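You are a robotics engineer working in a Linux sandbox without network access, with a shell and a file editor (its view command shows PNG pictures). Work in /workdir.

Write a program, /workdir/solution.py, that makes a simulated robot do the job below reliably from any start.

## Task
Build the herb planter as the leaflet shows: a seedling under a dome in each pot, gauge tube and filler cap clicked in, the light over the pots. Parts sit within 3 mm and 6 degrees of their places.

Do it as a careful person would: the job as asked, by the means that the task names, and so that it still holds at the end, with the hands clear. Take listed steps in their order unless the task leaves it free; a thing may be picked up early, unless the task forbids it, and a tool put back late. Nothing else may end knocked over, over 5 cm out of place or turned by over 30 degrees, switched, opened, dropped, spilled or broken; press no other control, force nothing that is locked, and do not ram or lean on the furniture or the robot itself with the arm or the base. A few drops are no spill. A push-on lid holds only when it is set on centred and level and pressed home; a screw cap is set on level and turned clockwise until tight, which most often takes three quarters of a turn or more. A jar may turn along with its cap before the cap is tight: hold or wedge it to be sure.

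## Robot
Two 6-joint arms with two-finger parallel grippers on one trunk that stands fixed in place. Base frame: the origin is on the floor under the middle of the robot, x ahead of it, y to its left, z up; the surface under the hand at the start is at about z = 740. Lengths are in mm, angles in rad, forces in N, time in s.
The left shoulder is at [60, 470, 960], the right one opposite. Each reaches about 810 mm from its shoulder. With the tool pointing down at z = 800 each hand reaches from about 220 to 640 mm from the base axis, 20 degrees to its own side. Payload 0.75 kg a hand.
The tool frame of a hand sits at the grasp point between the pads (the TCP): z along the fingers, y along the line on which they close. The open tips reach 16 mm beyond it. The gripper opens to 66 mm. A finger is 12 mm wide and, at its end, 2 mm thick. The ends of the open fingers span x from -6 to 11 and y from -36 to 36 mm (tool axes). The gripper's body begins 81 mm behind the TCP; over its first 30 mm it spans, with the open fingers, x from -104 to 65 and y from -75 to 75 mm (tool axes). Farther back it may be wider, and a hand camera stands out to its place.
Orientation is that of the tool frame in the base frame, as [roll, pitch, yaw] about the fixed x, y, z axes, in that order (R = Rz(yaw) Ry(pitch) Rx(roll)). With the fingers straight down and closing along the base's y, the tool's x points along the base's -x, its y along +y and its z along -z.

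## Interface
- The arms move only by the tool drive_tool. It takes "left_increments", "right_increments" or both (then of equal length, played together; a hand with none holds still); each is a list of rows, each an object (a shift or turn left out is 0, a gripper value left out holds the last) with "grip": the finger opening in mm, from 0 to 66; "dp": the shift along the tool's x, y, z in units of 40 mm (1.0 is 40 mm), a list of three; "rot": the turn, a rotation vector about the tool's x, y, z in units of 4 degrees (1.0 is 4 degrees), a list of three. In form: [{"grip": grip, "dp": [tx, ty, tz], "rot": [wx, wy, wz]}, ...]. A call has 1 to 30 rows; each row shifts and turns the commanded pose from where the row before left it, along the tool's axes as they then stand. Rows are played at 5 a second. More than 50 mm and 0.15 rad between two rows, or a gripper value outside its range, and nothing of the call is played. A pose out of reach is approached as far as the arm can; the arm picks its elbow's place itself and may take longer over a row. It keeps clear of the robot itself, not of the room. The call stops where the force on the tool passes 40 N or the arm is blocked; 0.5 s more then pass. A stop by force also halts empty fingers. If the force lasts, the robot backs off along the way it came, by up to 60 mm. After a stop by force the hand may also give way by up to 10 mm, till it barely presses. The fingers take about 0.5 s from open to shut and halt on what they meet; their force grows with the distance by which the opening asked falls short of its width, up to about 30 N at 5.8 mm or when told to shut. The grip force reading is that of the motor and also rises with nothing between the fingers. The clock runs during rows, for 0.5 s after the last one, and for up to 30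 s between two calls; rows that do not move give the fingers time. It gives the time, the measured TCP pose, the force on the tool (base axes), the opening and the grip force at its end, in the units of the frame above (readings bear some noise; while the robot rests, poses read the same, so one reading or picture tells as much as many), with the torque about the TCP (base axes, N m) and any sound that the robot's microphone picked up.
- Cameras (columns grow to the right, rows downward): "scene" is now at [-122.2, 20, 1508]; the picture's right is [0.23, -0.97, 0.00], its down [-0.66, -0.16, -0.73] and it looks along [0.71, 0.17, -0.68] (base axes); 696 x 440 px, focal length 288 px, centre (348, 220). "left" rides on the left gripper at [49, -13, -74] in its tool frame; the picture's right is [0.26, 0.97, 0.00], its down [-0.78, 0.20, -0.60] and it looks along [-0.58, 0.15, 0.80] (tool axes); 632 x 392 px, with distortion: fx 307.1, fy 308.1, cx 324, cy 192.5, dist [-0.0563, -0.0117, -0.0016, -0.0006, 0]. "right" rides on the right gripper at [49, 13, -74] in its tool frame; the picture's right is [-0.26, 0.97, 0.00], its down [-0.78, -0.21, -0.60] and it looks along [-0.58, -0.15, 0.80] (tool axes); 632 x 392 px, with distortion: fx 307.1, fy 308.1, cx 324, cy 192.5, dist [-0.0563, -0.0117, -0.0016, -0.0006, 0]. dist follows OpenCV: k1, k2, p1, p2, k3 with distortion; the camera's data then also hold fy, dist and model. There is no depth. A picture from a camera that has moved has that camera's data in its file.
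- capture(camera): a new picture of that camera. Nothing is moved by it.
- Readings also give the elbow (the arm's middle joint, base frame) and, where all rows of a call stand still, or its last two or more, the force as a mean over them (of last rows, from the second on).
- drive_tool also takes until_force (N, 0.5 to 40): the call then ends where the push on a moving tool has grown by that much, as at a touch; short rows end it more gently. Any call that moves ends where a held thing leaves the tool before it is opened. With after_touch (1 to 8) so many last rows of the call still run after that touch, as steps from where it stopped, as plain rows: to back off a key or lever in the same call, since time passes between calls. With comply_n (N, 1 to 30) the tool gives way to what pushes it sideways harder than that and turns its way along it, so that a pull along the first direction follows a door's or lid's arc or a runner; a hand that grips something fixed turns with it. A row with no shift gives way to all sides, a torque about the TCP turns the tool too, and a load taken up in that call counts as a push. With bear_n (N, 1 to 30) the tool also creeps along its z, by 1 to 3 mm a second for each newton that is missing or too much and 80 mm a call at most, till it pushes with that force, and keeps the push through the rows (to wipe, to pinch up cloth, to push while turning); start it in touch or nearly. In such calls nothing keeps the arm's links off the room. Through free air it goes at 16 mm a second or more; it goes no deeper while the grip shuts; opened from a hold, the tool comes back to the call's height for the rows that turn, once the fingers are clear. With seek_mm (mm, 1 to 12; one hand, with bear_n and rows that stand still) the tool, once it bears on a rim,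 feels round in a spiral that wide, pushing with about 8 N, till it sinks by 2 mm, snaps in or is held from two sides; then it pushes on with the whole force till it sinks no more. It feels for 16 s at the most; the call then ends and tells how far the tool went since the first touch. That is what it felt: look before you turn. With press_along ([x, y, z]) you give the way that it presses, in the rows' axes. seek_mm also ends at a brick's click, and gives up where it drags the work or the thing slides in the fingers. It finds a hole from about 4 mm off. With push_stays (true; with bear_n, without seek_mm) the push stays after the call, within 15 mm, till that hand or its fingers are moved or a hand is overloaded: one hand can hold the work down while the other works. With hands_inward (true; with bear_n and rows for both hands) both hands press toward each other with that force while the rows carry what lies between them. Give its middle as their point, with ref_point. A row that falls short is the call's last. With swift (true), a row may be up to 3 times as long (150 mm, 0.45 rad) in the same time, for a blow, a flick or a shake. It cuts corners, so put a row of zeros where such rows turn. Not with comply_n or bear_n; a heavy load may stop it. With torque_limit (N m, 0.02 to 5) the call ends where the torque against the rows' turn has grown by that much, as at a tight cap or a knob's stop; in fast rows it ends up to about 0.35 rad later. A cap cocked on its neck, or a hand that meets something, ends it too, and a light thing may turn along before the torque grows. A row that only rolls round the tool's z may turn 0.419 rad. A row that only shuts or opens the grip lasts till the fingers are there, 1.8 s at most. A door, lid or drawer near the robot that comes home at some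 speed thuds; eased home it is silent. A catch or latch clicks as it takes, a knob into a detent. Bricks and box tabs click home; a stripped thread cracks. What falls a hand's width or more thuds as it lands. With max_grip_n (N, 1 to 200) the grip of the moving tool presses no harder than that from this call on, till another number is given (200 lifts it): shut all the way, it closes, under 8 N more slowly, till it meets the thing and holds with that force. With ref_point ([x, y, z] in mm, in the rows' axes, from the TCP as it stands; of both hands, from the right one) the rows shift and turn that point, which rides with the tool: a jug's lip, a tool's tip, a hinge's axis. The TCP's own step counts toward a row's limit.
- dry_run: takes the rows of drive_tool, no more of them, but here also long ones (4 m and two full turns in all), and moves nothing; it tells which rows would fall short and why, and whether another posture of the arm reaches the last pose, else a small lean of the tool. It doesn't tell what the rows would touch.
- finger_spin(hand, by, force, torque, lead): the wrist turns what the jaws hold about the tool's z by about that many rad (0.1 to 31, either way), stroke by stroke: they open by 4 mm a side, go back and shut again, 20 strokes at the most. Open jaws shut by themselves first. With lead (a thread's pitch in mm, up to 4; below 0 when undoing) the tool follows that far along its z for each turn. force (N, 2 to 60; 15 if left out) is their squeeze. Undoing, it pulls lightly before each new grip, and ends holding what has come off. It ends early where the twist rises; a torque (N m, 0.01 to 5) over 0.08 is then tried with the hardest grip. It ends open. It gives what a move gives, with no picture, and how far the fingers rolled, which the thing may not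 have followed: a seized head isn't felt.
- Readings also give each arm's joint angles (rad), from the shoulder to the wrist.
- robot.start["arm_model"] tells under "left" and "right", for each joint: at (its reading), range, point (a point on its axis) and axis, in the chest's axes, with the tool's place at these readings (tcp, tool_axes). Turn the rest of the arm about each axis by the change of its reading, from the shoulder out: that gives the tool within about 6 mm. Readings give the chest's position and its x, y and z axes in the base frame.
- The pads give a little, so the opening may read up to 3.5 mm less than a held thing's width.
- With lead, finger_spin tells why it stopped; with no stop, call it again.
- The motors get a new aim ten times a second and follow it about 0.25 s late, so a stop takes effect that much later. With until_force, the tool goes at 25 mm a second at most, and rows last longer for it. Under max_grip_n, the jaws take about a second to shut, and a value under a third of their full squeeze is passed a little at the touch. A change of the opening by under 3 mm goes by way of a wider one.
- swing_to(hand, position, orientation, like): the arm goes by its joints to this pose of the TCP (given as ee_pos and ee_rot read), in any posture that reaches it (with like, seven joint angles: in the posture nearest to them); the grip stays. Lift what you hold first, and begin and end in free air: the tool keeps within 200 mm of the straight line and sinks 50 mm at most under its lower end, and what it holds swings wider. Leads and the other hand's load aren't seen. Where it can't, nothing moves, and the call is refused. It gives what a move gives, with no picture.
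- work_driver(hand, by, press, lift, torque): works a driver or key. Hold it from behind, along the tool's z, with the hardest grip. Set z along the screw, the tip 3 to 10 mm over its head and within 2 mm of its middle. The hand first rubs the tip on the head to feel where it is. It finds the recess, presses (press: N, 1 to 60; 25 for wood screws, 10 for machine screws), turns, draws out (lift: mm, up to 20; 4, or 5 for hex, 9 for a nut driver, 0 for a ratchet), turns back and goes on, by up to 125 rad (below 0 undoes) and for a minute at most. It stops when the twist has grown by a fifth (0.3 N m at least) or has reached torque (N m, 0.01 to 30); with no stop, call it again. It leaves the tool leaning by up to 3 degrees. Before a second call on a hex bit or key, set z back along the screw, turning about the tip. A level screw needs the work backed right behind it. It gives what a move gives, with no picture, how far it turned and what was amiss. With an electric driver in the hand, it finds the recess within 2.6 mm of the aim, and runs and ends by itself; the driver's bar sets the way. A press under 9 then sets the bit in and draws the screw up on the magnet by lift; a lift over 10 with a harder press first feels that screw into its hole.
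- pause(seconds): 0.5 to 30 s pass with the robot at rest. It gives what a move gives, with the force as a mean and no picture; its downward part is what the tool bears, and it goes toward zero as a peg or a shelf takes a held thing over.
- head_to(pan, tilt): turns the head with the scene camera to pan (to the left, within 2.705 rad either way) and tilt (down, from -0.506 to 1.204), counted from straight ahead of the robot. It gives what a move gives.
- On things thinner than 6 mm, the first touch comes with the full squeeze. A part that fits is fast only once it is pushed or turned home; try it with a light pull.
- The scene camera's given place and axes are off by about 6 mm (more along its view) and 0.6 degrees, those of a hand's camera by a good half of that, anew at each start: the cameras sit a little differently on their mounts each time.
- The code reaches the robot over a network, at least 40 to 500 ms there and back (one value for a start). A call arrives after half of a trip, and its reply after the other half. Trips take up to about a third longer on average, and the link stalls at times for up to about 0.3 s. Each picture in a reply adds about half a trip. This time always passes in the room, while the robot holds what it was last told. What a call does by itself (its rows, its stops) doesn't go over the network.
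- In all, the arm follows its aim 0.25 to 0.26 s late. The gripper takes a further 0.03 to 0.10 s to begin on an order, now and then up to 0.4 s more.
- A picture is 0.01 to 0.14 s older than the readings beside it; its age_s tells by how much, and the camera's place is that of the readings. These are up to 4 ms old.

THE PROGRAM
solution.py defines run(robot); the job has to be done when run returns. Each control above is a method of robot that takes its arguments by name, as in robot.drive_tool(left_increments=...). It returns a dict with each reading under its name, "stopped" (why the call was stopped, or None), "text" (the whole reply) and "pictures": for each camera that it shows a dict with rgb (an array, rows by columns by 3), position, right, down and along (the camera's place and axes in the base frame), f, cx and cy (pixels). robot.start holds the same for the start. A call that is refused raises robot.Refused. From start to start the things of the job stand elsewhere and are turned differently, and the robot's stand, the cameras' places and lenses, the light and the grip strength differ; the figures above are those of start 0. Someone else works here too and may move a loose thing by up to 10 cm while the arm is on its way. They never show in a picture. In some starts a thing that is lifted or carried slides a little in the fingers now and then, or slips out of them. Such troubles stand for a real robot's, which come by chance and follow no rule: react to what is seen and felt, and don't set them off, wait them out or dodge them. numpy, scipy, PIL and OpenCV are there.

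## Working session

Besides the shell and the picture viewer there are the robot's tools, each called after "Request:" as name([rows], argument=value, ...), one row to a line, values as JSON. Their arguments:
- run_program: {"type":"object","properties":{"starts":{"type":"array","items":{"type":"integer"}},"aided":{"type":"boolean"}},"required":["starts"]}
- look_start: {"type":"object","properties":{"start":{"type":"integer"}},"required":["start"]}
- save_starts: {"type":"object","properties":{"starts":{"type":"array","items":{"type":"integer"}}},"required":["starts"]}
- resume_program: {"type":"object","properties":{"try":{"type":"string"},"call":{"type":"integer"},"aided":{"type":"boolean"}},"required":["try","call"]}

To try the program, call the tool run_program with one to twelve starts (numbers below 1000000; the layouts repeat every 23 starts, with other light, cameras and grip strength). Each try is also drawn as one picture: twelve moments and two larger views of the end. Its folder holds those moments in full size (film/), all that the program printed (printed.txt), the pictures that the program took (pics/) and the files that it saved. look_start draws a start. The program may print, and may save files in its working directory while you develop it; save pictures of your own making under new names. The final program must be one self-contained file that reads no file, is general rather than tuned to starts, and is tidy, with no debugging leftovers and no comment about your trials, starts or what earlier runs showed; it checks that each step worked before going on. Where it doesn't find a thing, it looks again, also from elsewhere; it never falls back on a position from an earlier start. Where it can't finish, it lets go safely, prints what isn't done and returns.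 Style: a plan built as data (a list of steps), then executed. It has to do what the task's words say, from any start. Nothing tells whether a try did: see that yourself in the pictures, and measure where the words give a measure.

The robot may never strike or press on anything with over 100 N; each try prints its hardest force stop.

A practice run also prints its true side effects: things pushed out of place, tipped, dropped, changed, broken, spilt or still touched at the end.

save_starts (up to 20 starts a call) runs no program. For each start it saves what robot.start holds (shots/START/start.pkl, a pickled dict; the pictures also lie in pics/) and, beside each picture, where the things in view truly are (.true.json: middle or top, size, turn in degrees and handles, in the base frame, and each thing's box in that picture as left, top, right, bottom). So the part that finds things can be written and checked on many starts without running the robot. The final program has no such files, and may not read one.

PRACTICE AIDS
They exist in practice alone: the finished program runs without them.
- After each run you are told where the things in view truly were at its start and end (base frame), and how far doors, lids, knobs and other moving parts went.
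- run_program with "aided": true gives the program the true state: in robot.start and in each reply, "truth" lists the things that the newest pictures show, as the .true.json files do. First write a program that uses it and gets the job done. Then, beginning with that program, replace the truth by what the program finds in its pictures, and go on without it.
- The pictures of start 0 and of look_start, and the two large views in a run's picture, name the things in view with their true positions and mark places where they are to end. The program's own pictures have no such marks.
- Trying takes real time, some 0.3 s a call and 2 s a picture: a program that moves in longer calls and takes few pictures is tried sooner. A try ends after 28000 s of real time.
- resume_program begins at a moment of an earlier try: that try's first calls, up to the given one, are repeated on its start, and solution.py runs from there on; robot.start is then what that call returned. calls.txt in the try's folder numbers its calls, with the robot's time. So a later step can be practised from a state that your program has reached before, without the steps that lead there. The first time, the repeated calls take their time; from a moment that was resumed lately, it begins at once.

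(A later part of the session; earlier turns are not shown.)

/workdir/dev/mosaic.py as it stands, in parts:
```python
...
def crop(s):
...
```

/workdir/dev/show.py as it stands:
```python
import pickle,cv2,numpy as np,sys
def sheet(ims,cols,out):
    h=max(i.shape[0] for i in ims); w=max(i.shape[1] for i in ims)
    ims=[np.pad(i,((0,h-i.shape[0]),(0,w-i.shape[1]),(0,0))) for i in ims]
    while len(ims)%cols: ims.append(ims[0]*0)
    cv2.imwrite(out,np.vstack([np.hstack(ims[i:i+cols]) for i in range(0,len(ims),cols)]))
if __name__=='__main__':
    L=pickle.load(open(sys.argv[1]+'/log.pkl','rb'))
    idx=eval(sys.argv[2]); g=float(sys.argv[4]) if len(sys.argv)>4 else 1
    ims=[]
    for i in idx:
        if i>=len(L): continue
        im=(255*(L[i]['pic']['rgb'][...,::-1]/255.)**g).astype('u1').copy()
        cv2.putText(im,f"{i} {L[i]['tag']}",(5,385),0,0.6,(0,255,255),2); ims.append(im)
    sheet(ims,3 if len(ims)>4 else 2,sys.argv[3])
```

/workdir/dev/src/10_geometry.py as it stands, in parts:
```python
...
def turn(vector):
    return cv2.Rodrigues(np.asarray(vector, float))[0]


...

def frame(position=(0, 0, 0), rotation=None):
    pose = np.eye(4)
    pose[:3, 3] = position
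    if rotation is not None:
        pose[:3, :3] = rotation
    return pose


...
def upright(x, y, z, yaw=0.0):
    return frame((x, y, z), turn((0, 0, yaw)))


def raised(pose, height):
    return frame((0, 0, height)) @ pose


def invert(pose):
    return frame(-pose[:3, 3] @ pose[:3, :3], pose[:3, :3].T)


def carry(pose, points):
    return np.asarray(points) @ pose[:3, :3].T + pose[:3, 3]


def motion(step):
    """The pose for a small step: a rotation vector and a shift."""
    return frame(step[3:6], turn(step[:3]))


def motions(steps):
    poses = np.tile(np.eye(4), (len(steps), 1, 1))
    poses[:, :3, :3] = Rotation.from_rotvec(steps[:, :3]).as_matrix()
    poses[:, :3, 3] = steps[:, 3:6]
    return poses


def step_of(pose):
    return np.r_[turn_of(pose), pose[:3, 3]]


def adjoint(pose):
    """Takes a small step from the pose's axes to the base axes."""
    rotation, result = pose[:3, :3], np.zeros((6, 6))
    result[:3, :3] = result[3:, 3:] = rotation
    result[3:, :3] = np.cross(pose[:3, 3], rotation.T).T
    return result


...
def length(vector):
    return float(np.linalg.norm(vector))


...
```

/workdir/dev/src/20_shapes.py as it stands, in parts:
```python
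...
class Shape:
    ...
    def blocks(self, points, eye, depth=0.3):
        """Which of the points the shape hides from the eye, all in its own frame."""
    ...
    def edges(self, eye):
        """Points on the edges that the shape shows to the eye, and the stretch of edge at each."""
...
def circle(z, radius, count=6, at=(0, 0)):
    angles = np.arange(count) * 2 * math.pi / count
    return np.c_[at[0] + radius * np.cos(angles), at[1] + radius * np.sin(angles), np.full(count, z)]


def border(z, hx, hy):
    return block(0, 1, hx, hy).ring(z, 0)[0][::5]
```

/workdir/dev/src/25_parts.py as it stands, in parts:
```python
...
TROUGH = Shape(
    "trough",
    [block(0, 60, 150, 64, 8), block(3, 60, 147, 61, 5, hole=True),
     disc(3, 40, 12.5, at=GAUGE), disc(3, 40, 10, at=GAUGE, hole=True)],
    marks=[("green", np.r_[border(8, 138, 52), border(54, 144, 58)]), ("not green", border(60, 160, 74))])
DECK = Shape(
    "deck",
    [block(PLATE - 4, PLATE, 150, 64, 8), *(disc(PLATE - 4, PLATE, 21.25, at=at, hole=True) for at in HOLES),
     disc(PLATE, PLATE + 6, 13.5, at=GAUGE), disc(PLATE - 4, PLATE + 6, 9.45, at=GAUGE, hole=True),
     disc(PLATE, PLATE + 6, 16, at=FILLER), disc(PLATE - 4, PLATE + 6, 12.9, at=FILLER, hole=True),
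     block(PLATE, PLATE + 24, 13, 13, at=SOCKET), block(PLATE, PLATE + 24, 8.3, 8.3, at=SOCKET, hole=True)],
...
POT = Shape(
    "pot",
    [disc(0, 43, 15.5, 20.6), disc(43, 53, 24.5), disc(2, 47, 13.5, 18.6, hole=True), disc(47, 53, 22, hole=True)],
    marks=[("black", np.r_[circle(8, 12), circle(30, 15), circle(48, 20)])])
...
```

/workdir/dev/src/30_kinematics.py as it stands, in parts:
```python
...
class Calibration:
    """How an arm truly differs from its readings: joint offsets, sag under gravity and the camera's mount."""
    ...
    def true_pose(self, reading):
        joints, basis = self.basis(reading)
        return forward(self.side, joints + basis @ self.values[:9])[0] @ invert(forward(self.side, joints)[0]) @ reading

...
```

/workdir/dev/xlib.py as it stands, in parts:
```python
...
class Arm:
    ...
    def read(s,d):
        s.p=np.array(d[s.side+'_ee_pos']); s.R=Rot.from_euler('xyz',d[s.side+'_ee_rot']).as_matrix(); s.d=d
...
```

```bash
cd /workdir/dev; cat > src/40_vision.py <<'E'
# ---------------------------------------------------------------- pictures

# One finger's hull: x, distance from the gripping plane, z in the tool's axes.
FINGER = np.array([(-0.5, -1, 12.8), (9.7, -1, 12.8), (-0.5, 1.5, 12.8), (9.7, 1.5, 12.8), (28, 6, -51), (29, 30, -55),
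                   (-26, 5, -50), (-26, 28, -55), (21, 30, -76), (-21, 30, -76), (21, 7, -76), (-21, 7, -76)])


class Thing:
    def __init__(self, shape, pose):
        self.shape, self.pose = shape, pose

    @property
    def middle(self):
        return carry(self.pose, self.shape.middle)

    def distance(self, points):
        return self.shape.distance(carry(invert(self.pose), points))

    def hides(self, points, eye):
        back = invert(self.pose)
        return self.shape.blocks(carry(back, points), carry(back, eye), 0.6)


def ramp(values, low, high):
    return np.clip((values - low) / (high - low), 0, 1)


class View:
    """One picture, with the camera's pose as the calibration corrects it."""

    def __init__(self, picture, calibration=None, mount=None, gap=66.0):
        left, _, right = np.linalg.svd(np.array([picture["right"], picture["down"], picture["along"]], float).T)
        self.given = frame(picture["position"], left @ right)
        self.focal = np.array([picture["f"], picture.get("fy", picture["f"])])
        self.centre = np.array([picture["cx"], picture["cy"]])
        self.lens = np.array(picture.get("dist", np.zeros(5)), float)
        self.rgb = np.asarray(picture["rgb"], np.uint8)
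        self.calibration, self.mount, self.gap = calibration, mount, gap
        self.reading = None if mount is None else self.given @ invert(mount)
        self.slack = np.zeros(6)
        self.spread = np.repeat((0.8 * DEG, 8.0) if mount is None else (0.07 * DEG, 0.4), 3)
        self.balance = np.zeros(3, np.float32)
        self.layers = {}
        self.update()

    def update(self):
        if self.calibration:
            self.tool = self.calibration.true_pose(self.reading)
            self.pose = self.tool @ self.mount @ motion(self.calibration.values[9:]) @ motion(self.slack)
        else:
            self.pose = self.given @ motion(self.slack)
        self.eye = self.pose[:3, 3]

    def pixels(self, local):
        """Where points given in the camera's axes show; far outside if they are not in front."""
        depth = np.maximum(local[..., 2], 1e-3)
        x, y = local[..., 0] / depth, local[..., 1] / depth
        k1, k2, p1, p2, _ = self.lens.tolist()
        x, y = np.clip(x, -50, 50), np.clip(y, -50, 50)
        r2 = np.minimum(x * x + y * y, 2.2)
        gain = 1 + r2 * (k1 + r2 * k2) + 2 * (p1 * y + p2 * x) * (r2 < 2.2)
        return np.stack([(x * gain + p2 * r2) * float(self.focal[0]) + float(self.centre[0]),
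                         (y * gain + p1 * r2) * float(self.focal[1]) + float(self.centre[1])], -1)

    def project(self, points):
        return self.pixels((points - self.eye) @ self.pose[:3, :3])

    def layer(self, name):
        if name not in self.layers:
            self.layers[name] = self.make_layer(name)
        return self.layers[name]

    def make_layer(self, name):
        if name == "open":
            return self.open_area()
        if isinstance(name, str):
            return np.rint(255 * self.colour(name)).astype(np.uint8)
        smooth = cv2.GaussianBlur(self.rgb.astype(np.float32), (0, 0), 0.8)
        gx, gy = (cv2.Sobel(smooth, cv2.CV_32F, *order, scale=0.125) for order in ((1, 0), (0, 1)))
        xx, yy, xy = (gx * gx).sum(2), (gy * gy).sum(2), (gx * gy).sum(2)
        field = np.dstack([xx - yy, 2 * xy]) / (xx + yy + 16)[..., None] * self.layer("open")[..., None]
        return np.rint(127 * cv2.GaussianBlur(field, (0, 0), name)).astype(np.int8)

    def open_area(self):
        """1 where the picture shows the room, 0 on the fingers and at the border."""
        area = np.zeros(self.rgb.shape[:2], np.uint8)
        area[3:-3, 3:-3] = 1
        if self.calibration:
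            to_camera = invert(self.mount @ motion(self.calibration.values[9:]))
            for sign in (1, -1):
                corners = (FINGER + (0, self.gap / 2, 0)) * (1, sign, 1)
                between = np.linspace(0, 1, 9)[:, None, None, None]
                local = carry(to_camera, (corners[:, None] * between + corners * (1 - between)).reshape(-1, 3))
                hull = cv2.convexHull(np.rint(self.pixels(local[local[:, 2] > 8])).astype(np.int32))
                cv2.fillConvexPoly(area, hull, 0)
                cv2.polylines(area, [hull], True, 0, 7 if self.calibration.values.any() else 21)
        return area

    def colour(self, name):
        """How well each pixel matches a named colour, from 0 to 1."""
        logs = np.log(cv2.GaussianBlur(self.rgb.astype(np.float32), (0, 0), 0.8) + 8) - self.balance
        red, green, blue = logs.transpose(2, 0, 1)
        light = logs.mean(2)
        if name == "green":
            return ramp(green - (red + blue) / 2, 0.14, 0.24) * ramp(green - red, 0, 0.06) * ramp(light, 3.0, 3.4)
        if name == "blue":
            return ramp(blue - red, 0.2, 0.4) * ramp(light, 3.0, 3.4)
        if name == "white":
            return ramp(light, 4.85, 5.15) * ramp(np.abs(blue - red), 0.35, 0.2) * ramp(green - (red + blue) / 2, 0.14, 0.08)
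        if name == "black":
            return ramp(light, 3.9, 3.5) * ramp(red - blue, 0.3, 0.15) * ramp(green - (red + blue) / 2, 0.25, 0.15)
        if name == "brown":
            return ramp(light, 4.3, 3.9) * ramp(red - blue, 0.0, 0.2)
        if name == "orange":
            return ramp(red - blue, 0.35, 0.6) * ramp(green - (red + blue) / 2, 0.04, 0.12) * ramp(light, 4.2, 4.6)
        return ramp(red - green, 0.3, 0.55) * ramp(red, 4.0, 4.4)

    def look_up(self, name, pixels):
        layer = self.layer(name)
        columns = np.clip(pixels[..., 0] + 0.5, 0, layer.shape[1] - 1).astype(np.intp)
        rows = np.clip(pixels[..., 1] + 0.5, 0, layer.shape[0] - 1).astype(np.intp)
        return layer[rows, columns]

    def shows(self, points, others=()):
        """Which points lie in the open part of the picture and behind none of the other things."""
        shown = self.look_up("open", self.project(points)) > 0
        for other in others:
            if other.shape.clear or not shown.any():
                continue
            ways, middle = points - self.eye, other.middle - self.eye
            along = np.clip(ways @ middle / (ways * ways).sum(1), 0, 1)
            near = np.flatnonzero(shown & (np.linalg.norm(along[:, None] * ways - middle, axis=1) < other.shape.radius))
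            if len(near):
                shown[near] = ~other.hides(points[near], self.eye)
        return shown

    def faces(self, thing):
        """Whether any of the thing may be in the picture."""
        local = carry(invert(self.pose), thing.middle)
        return bool((np.abs(local[:2]) - local[2] * (1.2, 0.75) < 1.6 * thing.shape.radius).all())

    def find_edges(self, pixels, normals, reach):
        """For each pixel, the way along its normal to the likeliest edge, and whether there is one."""
        ways = np.arange(-reach - 1.5, reach + 1.6, 0.5)
        spots = (pixels[:, None] + ways[:, None] * normals[:, None]).astype(np.float32)
        aside = (normals[:, None, ::-1] * (1, -1)).astype(np.float32)
        if "smooth" not in self.layers:
            self.layers["smooth"] = cv2.GaussianBlur(self.rgb.astype(np.float32), (0, 0), 0.6)
        profile = sum(cv2.remap(self.layers["smooth"], spots + k * aside, None, cv2.INTER_LINEAR) for k in (-1, 0, 1)) / 3
        slope = np.linalg.norm(profile[:, 4:] - profile[:, :-4] + 2 * (profile[:, 3:-1] - profile[:, 1:-3]), axis=2) / 4
        before, peak, after, ways = slope[:, :-2], slope[:, 1:-1], slope[:, 2:], ways[3:-3]
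        merit = peak / (peak + 8) * np.exp(-(ways / reach) ** 2) * ((peak >= before) & (peak > after) & (peak > 2.5))
        pick = np.arange(len(pixels)), merit.argmax(1)
        bend = np.minimum(before[pick] - 2 * peak[pick] + after[pick], -1e-6)
        found = ways[pick[1]] + 0.25 * np.clip((before[pick] - after[pick]) / bend, -1, 1)
        return found, (merit[pick] > 0) * np.minimum(peak[pick] / 8, 1)

    def forget(self):
        self.layers.clear()


# ---------------------------------------------------------------- fitting models to pictures

class Outline:
    """The edges of one thing that one view shows, and where the picture has them."""

    def __init__(self, view, thing, scene):
        self.view, self.thing = view, thing
        points, spans = thing.shape.edges(carry(invert(thing.pose), view.eye))
        shown = view.shows(carry(thing.pose, points), [other for other in scene if other is not thing])
        self.points, self.spans = points[shown], spans[shown]

    def measure(self, reach):
        pixels = self.view.project(carry(self.thing.pose, self.points))
        along = (self.view.project(carry(self.thing.pose, self.points + 0.1 * self.spans)) - pixels) * 10
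        stretch = np.linalg.norm(along, axis=1) + 1e-9
        self.normals = along[:, ::-1] * (1, -1) / stretch[:, None]
        way, self.strength = self.view.find_edges(pixels, self.normals, reach)
        self.found = pixels + way[:, None] * self.normals
        self.weights = np.minimum(stretch / 5, 1)

    def misses(self):
        return ((self.found - self.view.project(carry(self.thing.pose, self.points))) * self.normals).sum(1)

    def slopes(self):
        """How far each edge moves in the picture with a small step of the thing, in the base frame."""
        points = carry(self.thing.pose, self.points)
        pixels = self.view.project(points[:, None] + np.r_[np.zeros((1, 3)), 0.1 * np.eye(3)])
        shifts = ((pixels[:, 1:] - pixels[:, :1]) * self.normals[:, None]).sum(2) * 10
        return np.c_[np.cross(points, shifts), shifts]

    def equations(self, scale):
        misses, slopes = self.misses(), self.slopes()
        weights = self.weights * self.strength / (1 + (misses / scale) ** 2) ** 2 / scale**2
        weights /= 1 + self.weights.sum() / 80
        return slopes.T @ (weights[:, None] * slopes), slopes.T @ (weights * misses)

    def support(self):
        """How much edge lies where the model has it, and how much there should be."""
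        return np.array([self.weights @ ((self.strength > 0) & (np.abs(self.misses()) < 1.1)), self.weights.sum()])


class Fit:
    """A thing's pose as a step from a first guess, with its spread in the axes of an anchor."""

    def __init__(self, thing, spread, anchor=None):
        self.thing, self.guess, self.spread = thing, thing.pose, np.array(spread, float)
        self.anchor = frame(thing.pose[:3, 3]) if anchor is None else anchor
        self.step, self.doubt, self.agreed, self.seen = np.zeros(6), self.spread, 0.0, 0.0

    def update(self):
        self.thing.pose = self.anchor @ motion(self.step) @ invert(self.anchor) @ self.guess

    def slopes(self):
        return adjoint(self.anchor @ frame(self.step[3:]))

    @property
    def support(self):
        return self.agreed / max(self.seen, 1e-6)


def spread_of(shift, height, tilt, yaw):
    return np.array([tilt * DEG, tilt * DEG, yaw * DEG, shift, shift, height])


def adjust(views, fits, scene, reaches=(5, 3, 2), calibrate=False):
    """Moves the things, and with calibrate the cameras too, till the models' edges lie on the pictures'."""
    unknowns = {id(fit): (fit.step, fit.spread) for fit in fits}
    for view in views if calibrate else ():
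        unknowns[id(view)] = (view.slack, view.spread)
        if view.calibration:
            unknowns[id(view.calibration)] = (view.calibration.values, Calibration.SPREAD)
    ends = np.cumsum([len(values) for values, _ in unknowns.values()])
    places = {key: np.arange(end - len(unknowns[key][0]), end) for key, end in zip(unknowns, ends)}
    firmness = np.concatenate([spread for _, spread in unknowns.values()]) ** -2.0
    for index, reach in enumerate(reaches):
        if index in (0, len(reaches) - 1):
            outlines = [(fit, Outline(view, fit.thing, scene)) for view in views for fit in fits if view.faces(fit.thing)]
            outlines = [(fit, outline) for fit, outline in outlines if len(outline.points) > 3]
        for _, outline in outlines:
            outline.measure(reach)
        for _ in range(3):
            matrix, pull = np.diag(firmness), -firmness * np.concatenate([values for values, _ in unknowns.values()])
            cameras = {view: camera_slopes(view) for view in views} if calibrate else {}
            for fit, outline in outlines:
                terms = [(id(fit), fit.slopes())] + cameras.get(outline.view, [])
                place, slopes = np.concatenate([places[key] for key, _ in terms]), np.hstack([s for _, s in terms])
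                own_matrix, own_pull = outline.equations(0.4 * reach)
                matrix[np.ix_(place, place)] += slopes.T @ own_matrix @ slopes
                pull[place] += slopes.T @ own_pull
            change = np.linalg.solve(matrix, pull)
            for key, (values, _) in unknowns.items():
                values += change[places[key]]
            for item in fits + list(cameras):
                item.update()
    doubts = np.sqrt(np.diag(np.linalg.inv(matrix)))
    for fit in fits:
        fit.doubt = doubts[places[id(fit)]]
        fit.agreed, fit.seen = sum((outline.support() for owner, outline in outlines if owner is fit), np.zeros(2))
    return outlines


def camera_slopes(view):
    terms = [(id(view), -adjoint(view.pose))]
    if view.calibration:
        terms.append((id(view.calibration), -view.calibration.slopes(view.reading, view.pose)))
    return terms
E
cat > build.py <<'E'
import glob,sys
src='\n\n'.join(open(f).read().rstrip('\n')+'\n' for f in sorted(glob.glob('/workdir/dev/src/*.py')))
open('/workdir/dev/sol.py','w').write(src)
E
cat > dv.py <<'E'
import os; os.environ['OMP_NUM_THREADS']=os.environ['OPENBLAS_NUM_THREADS']='1'
import sys,pickle,time,glob; sys.path.insert(0,'/workdir/dev')
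exec(open('/workdir/dev/build.py').read())
import sol; from sol import *
from show import sheet
np.set_printoptions(suppress=True,linewidth=170,precision=2)
def reading_of(rd,side): return frame(rd[side+'_ee_pos'],Rotation.from_euler('xyz',rd[side+'_ee_rot']).as_matrix())
MOUNT={'left':frame((48.6,-12.8,-73.9),turn((-0.544,-0.419,1.265))),'right':frame((48.6,12.8,-74.3),turn((-0.448,-0.583,1.760)))}
def load(run,cal=None):
    L=pickle.load(open(f'/workdir/runs/{run}/log.pkl','rb')); cal=cal or {s:Calibration(s) for s in SHOULDER}
    V=[View(l['pic']) if l['cam']=='scene' else View(l['pic'],cal[l['cam']],MOUNT[l['cam']],l['read'][l['cam']+'_finger_gap']) for l in L]
    T={}
    for l in L:
        for t in l['truth'] or []: T[(t['name'],tuple(np.round(np.array(t['centre'])/5)))]=t
    return V,cal,list(T.values()),L
NAMES={'planter trough':'TROUGH','planter deck':'DECK','seedling pot':'POT','basil seedling':'SEEDLING','seedling dome':'DOME','level float':'FLOAT','light post':'POST'}
def true_things(T):
    out=[]
    for t in T:
        if t['name'] in NAMES:
            th=Thing(getattr(sol,NAMES[t['name']]),upright(*t['centre'][:2],t['foot_top_z'][0],t['yaw']*DEG))
            if not any(length(o.middle-th.middle)<8 for o in out): out.append(th)
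    return out
def draw(view,things,z=1,scene=None,gamma=1,crop=None,mask=True):
    im=(255*(view.rgb[...,::-1]/255.)**gamma).astype('u1')
    if mask:
        m=view.layer('open'); im[(m==0)&(cv2.dilate(m,np.ones((3,3)))>0)]=(255,0,255)
    im=cv2.resize(im,None,fx=z,fy=z,interpolation=cv2.INTER_CUBIC)
    for t in things:
        if not view.faces(t): continue
        o=Outline(view,t,things if scene is None else scene)
        if not len(o.points): continue
        o.measure(2); ok=(o.strength>0)&(abs(o.misses())<1.1)
        for u,k in zip((view.project(carry(t.pose,o.points))+.5)*z-.5,ok):
            cv2.circle(im,tuple(np.rint(u*8).astype(int).tolist()),8 if z>1.4 else 4,(0,255,255) if k else (0,0,255),-1,cv2.LINE_AA,3)
    if crop is not None:
        c=(view.project(np.array(crop[0],float))*z).astype(int); r=int(crop[1]*z); im=np.pad(im,((r,r),(r,r),(0,0))); c=np.clip(c,0,[im.shape[1]-2*r,im.shape[0]-2*r]); im=im[c[1]:c[1]+2*r,c[0]:c[0]+2*r]
    return im
E
cat > t1.py <<'E'
from dv import *
V,cal,T,L=load('011_start23'); S=true_things(T)
print([ (invert(reading_of(l['read'],l['cam']))@v.given)[:3,3] for l,v in zip(L,V) if l['cam']!='scene'][::6])
t=time.time(); ims=[draw(v,S) for v in V]; print(time.time()-t)
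sheet([ims[i] for i in (0,1,2,4,5,8,11,12,15)],3,'/tmp/a.png')
E
python3 t1.py
```

```text
[array([ 48.4 ,  12.41, -74.53]), array([ 48.59,  12.92, -74.16]), array([ 48.73, -12.84, -74.02])]Traceback (most recent call last):
  File "/workdir/dev/t1.py", line 4, in <module>
    t=time.time(); ims=[draw(v,S) for v in V]; print(time.time()-t)
                        ~~~~^^^^^
  File "/workdir/dev/dv.py", line 30, in draw
    if not view.faces(t): continue
           ~~~~~~~~~~^^^
  File "/workdir/dev/sol.py", line 495, in faces
    return bool((np.abs(local[:2]) - local[2] * (1.2, 0.75) < 1.6 * thing.shape.radius).all())
                                     ~~~~~~~~~^~~~~~~~~~~~~
TypeError: can't multiply sequence by non-int of type 'numpy.float64'
```

View /tmp/a.png

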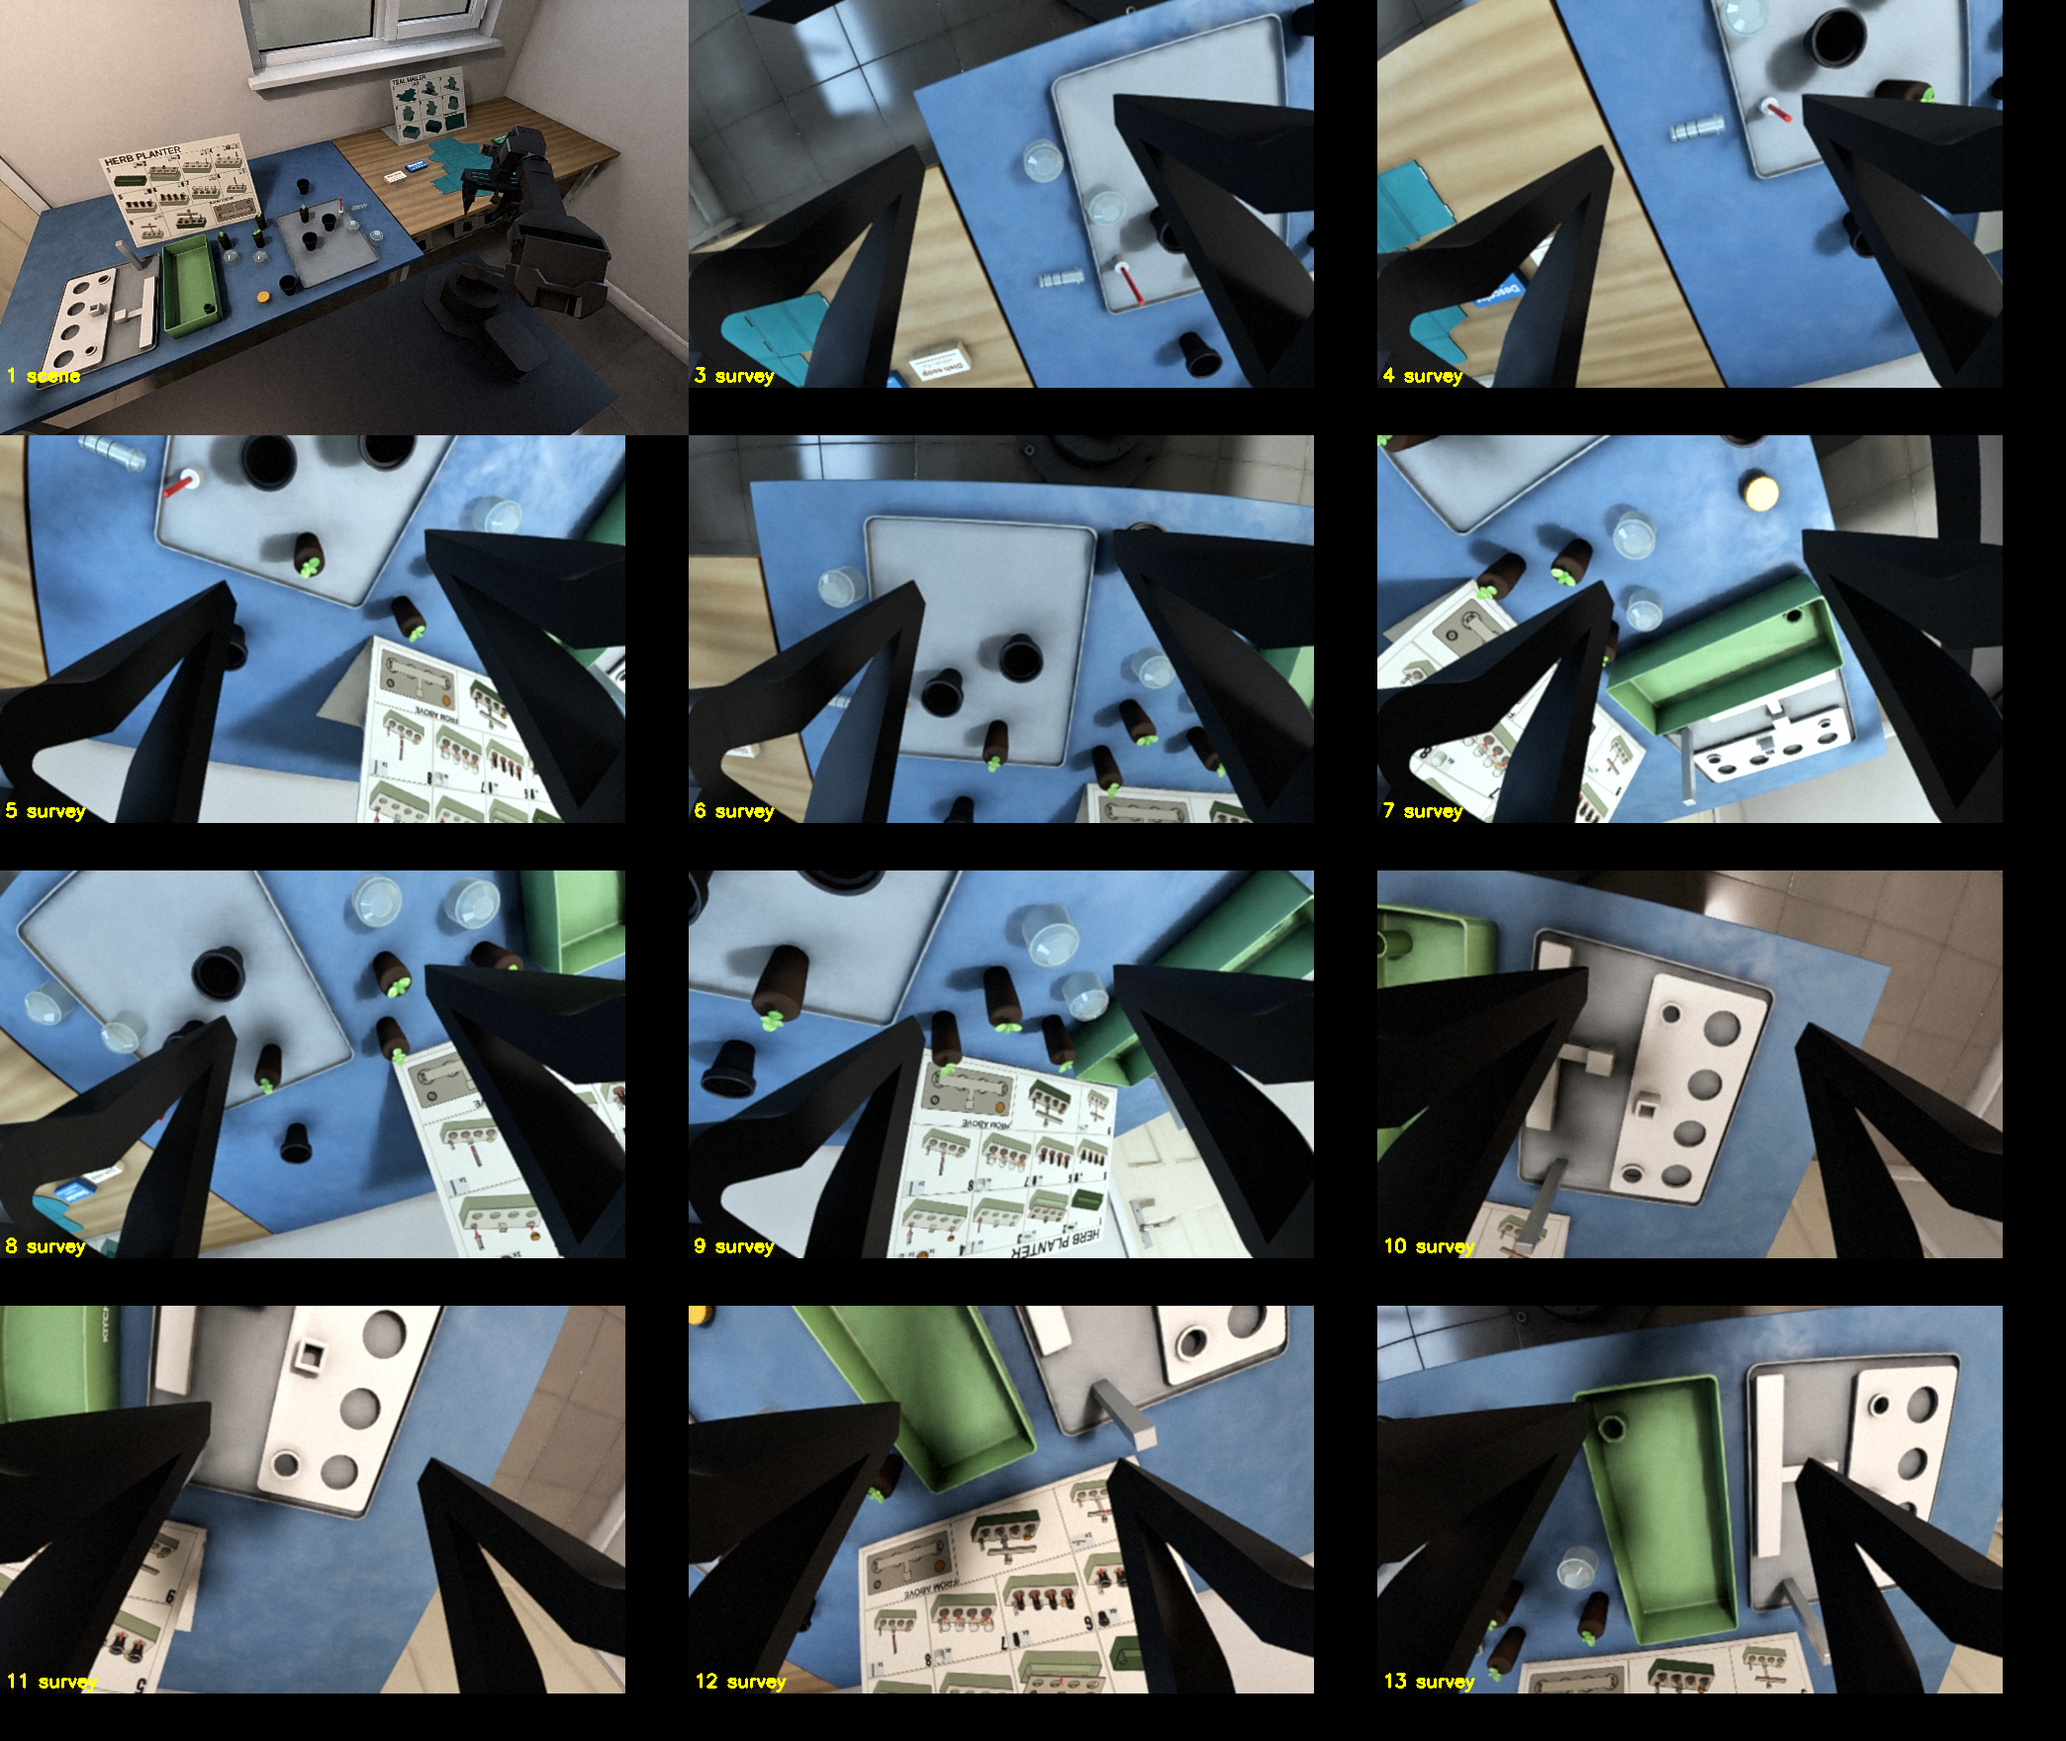

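```bash
cd /workdir/dev; python3 - <<'E'
import re
s=open('src/40_vision.py').read()
s=s.replace("local[2] * (1.2, 0.75) <","local[2] * np.array([1.2, 0.75]) <")
s=s.replace('''    def look_up(self, name, pixels):
        layer = self.layer(name)
''','''    def unexplained(self, things):
        """The open area without what the known things cover."""
        area = self.layer("open").copy()
        for thing in things:
            local = carry(invert(self.pose) @ thing.pose, thing.shape.skin)
            if self.faces(thing) and (local[:, 2] > 20).any():
                hull = cv2.convexHull(np.rint(self.pixels(local[local[:, 2] > 20])).astype(np.int32))
                cv2.fillConvexPoly(area, hull, 0)
                cv2.polylines(area, [hull], True, 0, 3)
        return area

    def look_up(self, name, pixels):
        layer = self.layer(name) if isinstance(name, (str, float)) else name
''')
open('src/40_vision.py','w').write(s)
s=open('src/25_parts.py').read()
s=s.replace(''', ("not green", border(60, 160, 74))''','')
open('src/25_parts.py','w').write(s)
E
cat > src/50_search.py <<'E'
# ---------------------------------------------------------------- searching pictures

class Template:
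    """A thing's edges and colour marks in one view, to be tried at many poses near its own."""

    def __init__(self, view, thing, area=None, scene=(), most=60):
        self.view, self.area = view, view.layer("open") if area is None else area
        points, spans = thing.shape.edges(carry(invert(thing.pose), view.eye))
        points, spans = carry(thing.pose, points), spans @ thing.pose[:3, :3].T
        along = (view.project(points + 0.1 * spans) - view.project(points)) * 10
        stretch = np.minimum(np.linalg.norm(along, axis=1), 40) + 1e-9
        for other in scene:
            if other is not thing and not other.shape.clear:
                stretch[other.hides(points, view.eye)] = 1e-9
        picks = np.searchsorted(np.cumsum(stretch), (np.arange(most) + 0.5) / most * stretch.sum())
        angles = 2 * np.arctan2(along[picks, 0], -along[picks, 1])
        self.points, self.normals = points[picks], np.c_[np.cos(angles), np.sin(angles)].astype(np.float32)
        self.marks = [(colour, carry(thing.pose, marks)) for colour, marks in thing.shape.marks]
        self.weight = min(1.0, 400 / length(thing.middle - view.eye)) ** 2

    def pixels(self, points, moves):
        poses = (invert(self.view.pose) @ moves).astype(np.float32)
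        return self.view.pixels(points.astype(np.float32) @ poses[:, :3, :3].transpose(0, 2, 1) + poses[:, None, :3, 3])

    def edge_score(self, moves, blur):
        """For each move, the agreement of the edges in view, and the share that is in view."""
        pixels = self.pixels(self.points, moves)
        shown = self.view.look_up(self.area, pixels)
        agreement = (self.view.look_up(blur, pixels) * self.normals).sum(2) * (max(1.0, 0.6 * blur) / 127)
        return self.weight * np.array([(agreement * shown).mean(1), shown.mean(1)])

    def colour_score(self, moves):
        total = np.zeros((2, len(moves)))
        for colour, points in self.marks:
            pixels = self.pixels(points, moves)
            shown = self.view.look_up(self.area, pixels)
            match = self.view.look_up(colour.removeprefix("not "), pixels) / 255
            total += [((1 - match if colour.startswith("not ") else match) * shown).mean(1), shown.mean(1)]
        return self.weight * total / max(len(self.marks), 1)


def share(score):
    return score[0] / (score[1] + 0.15)


def likeness(templates, moves, blur):
    return share(sum(t.edge_score(moves, blur) for t in templates)) + share(sum(t.colour_score(moves) for t in templates))


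def climb(score, spread, rounds, count):
    """The best step that sampling finds, drawing ever closer round the best samples."""
    random, spread = np.random.default_rng(0), np.asarray(spread, float)
    middle, scatter = np.zeros(len(spread)), np.eye(len(spread))
    best = middle
    for index in range(rounds):
        draws = middle + random.normal(size=(count, len(spread))) @ np.linalg.cholesky(scatter).T
        draws[0] = best
        leaders = draws[np.argsort(-score(draws * spread, index / rounds))[:max(6, count // 12)]]
        scatter = 0.3 * scatter + 0.7 * (leaders - middle).T @ (leaders - middle) / len(leaders)
        middle, best = leaders.mean(0), leaders[0]
    return best * spread


def snap(fit, views, spread, areas=None, scene=()):
    """Moves a fit's thing to where it looks most like the pictures, within about the spread."""
    thing, free = fit.thing, np.flatnonzero(spread)
    templates = [Template(view, thing, areas and areas[view], scene) for view in views if view.faces(thing)]
    if not templates:
        return 0.0
    anchor = fit.anchor @ motion(fit.step)

    def moves(steps):
        return anchor @ motions(steps @ np.eye(6)[free]) @ invert(anchor)

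    def score(steps, progress):
        return likeness(templates, moves(steps), 3.0 if progress < 0.5 else 1.0) - 0.004 * ((steps / spread[free]) ** 2).sum(1)

    best = moves(climb(score, spread[free], 8, 50 * len(free))[None])
    fit.step[:] = step_of(invert(fit.anchor) @ best[0] @ anchor)
    fit.update()
    return float(likeness(templates, best, 1.0)[0])


def scan(shape, attitude, yaws, views, areas, spots, ground):
    """How much the shape, in an attitude, looks like the pictures at each spot: the best score and yaw."""
    scores = np.zeros((len(yaws), len(spots)))
    tiles = np.unique(np.floor(spots / 160), axis=0, return_inverse=True)[1].ravel()
    for tile in range(tiles.max() + 1):
        members = np.flatnonzero(tiles == tile)
        middle = spots[members].mean(0)
        moves = motions(np.c_[np.zeros((len(members), 3)), spots[members] - middle, ground(spots[members])])
        centres = moves[:, :3, 3] + (*middle, 20)
        seeing = [view for view in views if view.look_up(areas[view], view.project(centres)).any()]
        for index, yaw in enumerate(yaws if seeing else ()):
            thing = Thing(shape, upright(*middle, 0, yaw) @ attitude)
            lifted, shifts = Thing(shape, raised(thing.pose, TABLE)), moves @ frame(-TABLE * UP)
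            templates = [Template(view, lifted, areas[view], most=28) for view in seeing]
            if shape.marks:
                scores[index, members] = share(sum(t.colour_score(shifts) for t in templates))
            else:
                scores[index, members] = share(sum(t.edge_score(shifts, 1.0) for t in templates))
    return scores.max(0), np.asarray(yaws)[scores.argmax(0)]


def align(views, things):
    """Finds an arm's joint offsets roughly, so that its pictures agree with the things already known."""
    calibration = views[0].calibration
    templates = {view: [Template(view, thing, scene=things, most=50) for thing in things if view.faces(thing)] for view in views}
    slopes = {view: calibration.slopes(view.reading, view.pose)[:, :6] for view in views}
    spread = np.r_[Calibration.SPREAD[:6], 6.0, 6.0]

    def score(steps, progress):
        total = -0.01 * ((steps / spread) ** 2).sum(1)
        for view, group in templates.items():
            local = steps[:, :6] @ (adjoint(invert(view.pose)) @ slopes[view]).T
            moves = view.pose @ np.linalg.inv(motions(local)) @ invert(view.pose)
            moves[:, :2, 3] += steps[:, 6:]
            for template in group:
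                matched, shown = template.colour_score(moves)
                total += matched - 0.6 * shown + template.edge_score(moves, 7.0 if progress < 0.6 else 3.0)[0]
        return total

    calibration.values[:6] += climb(score, spread, 14, 250)[:6]
    for view in views:
        view.update()
E
cat > t1.py <<'E'
from dv import *
for s in (23,):
    V,cal,T,L=load(f'011_start{s}'); S=true_things(T)
    t=time.time()
    for side in cal:
        align([v for v in V if v.calibration is cal[side]],[t for t in S if t.shape in(TROUGH,DECK,POT)]); print(side,cal[side].values[:6]/DEG,time.time()-t)
    F=[Fit(t,spread_of(.4,.3,.1,.4)) for t in S]
    adjust(V,F,S,(10,7,5,3,2,2),True); print(time.time()-t)
    for side in cal: print(cal[side].values[:12]/DEG,cal[side].values[12:])
    print([(f.thing.shape.name,round(f.support,2)) for f in F])
    print(np.array([v.slack/[DEG,DEG,DEG,1,1,1] for v in V]))
    ims=[draw(v,S) for v in V]
    sheet([ims[i] for i in (0,1,2,4,5,8,11,12,15)],3,'/tmp/a.png')
E
python3 t1.py
```

```text
left [-0.93 -1.16  1.74  3.15 -0.75  1.3 ] 0.9988112449645996
right [-0.05  0.32 -1.18 -0.52 -0.21  0.69] 2.387247085571289
4.300166845321655
[-0.99 -0.48  0.69  2.82 -0.65  1.61  0.18 -0.04  0.08  0.15 -0.11 -0.16] [-0.74 -0.25 -2.17]
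[ 0.29 -0.81  0.92 -0.6  -1.42  0.83  0.22 -0.16  0.02 -0.    0.17  0.15] [ 0.72 -2.95 -1.24]
[('trough', np.float64(0.64)), ('deck', np.float64(0.88)), ('pot', np.float64(0.51)), ('seedling', np.float64(0.76)), ('dome', np.float64(0.7)), ('pot', np.float64(0.59)), ('seedling', np.float64(0.64)), ('dome', np.float64(0.72)), ('pot', np.float64(0.59)), ('seedling', np.float64(0.67)), ('dome', np.float64(0.74)), ('pot', np.float64(0.55)), ('seedling', np.float64(0.65)), ('dome', np.float64(0.61)), ('float', np.float64(0.63)), ('post', np.float64(0.78))]
[[-0.83  0.01  0.06  1.34  0.96 -7.96]
 [-0.01  0.04 -0.02  0.12  0.12  0.  ]
 [-0.08 -0.01 -0.01  0.02  0.31 -0.2 ]
 [-0.01  0.01  0.02  0.03 -0.02 -0.07]
 [ 0.02  0.02 -0.01  0.08 -0.09  0.2 ]
 [ 0.01  0.06  0.05  0.37 -0.06 -0.19]
 [ 0.01  0.05 -0.07  0.08  0.1   0.08]
 [-0.03 -0.09 -0.02 -0.39 -0.04  0.07]
 [ 0.03 -0.05 -0.03 -0.33 -0.18  0.16]
 [ 0.03  0.01  0.04  0.16 -0.16 -0.12]
 [ 0.02 -0.03  0.05 -0.14 -0.03  0.07]
 [ 0.02  0.    0.04 -0.1  -0.03  0.17]
 [ 0.01  0.01  0.03  0.16 -0.15  0.02]
 [-0.03 -0.   -0.02 -0.04 -0.06 -0.29]
 [ 0.02  0.01 -0.02 -0.02 -0.02  0.08]
 [-0.01  0.01 -0.02  0.07  0.04  0.06]
 [ 0.02 -0.02 -0.   -0.08 -0.08 -0.04]
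 [-0.02  0.   -0.01 -0.    0.19  0.1 ]
 [-0.   -0.01 -0.01 -0.01  0.11 -0.11]]
```

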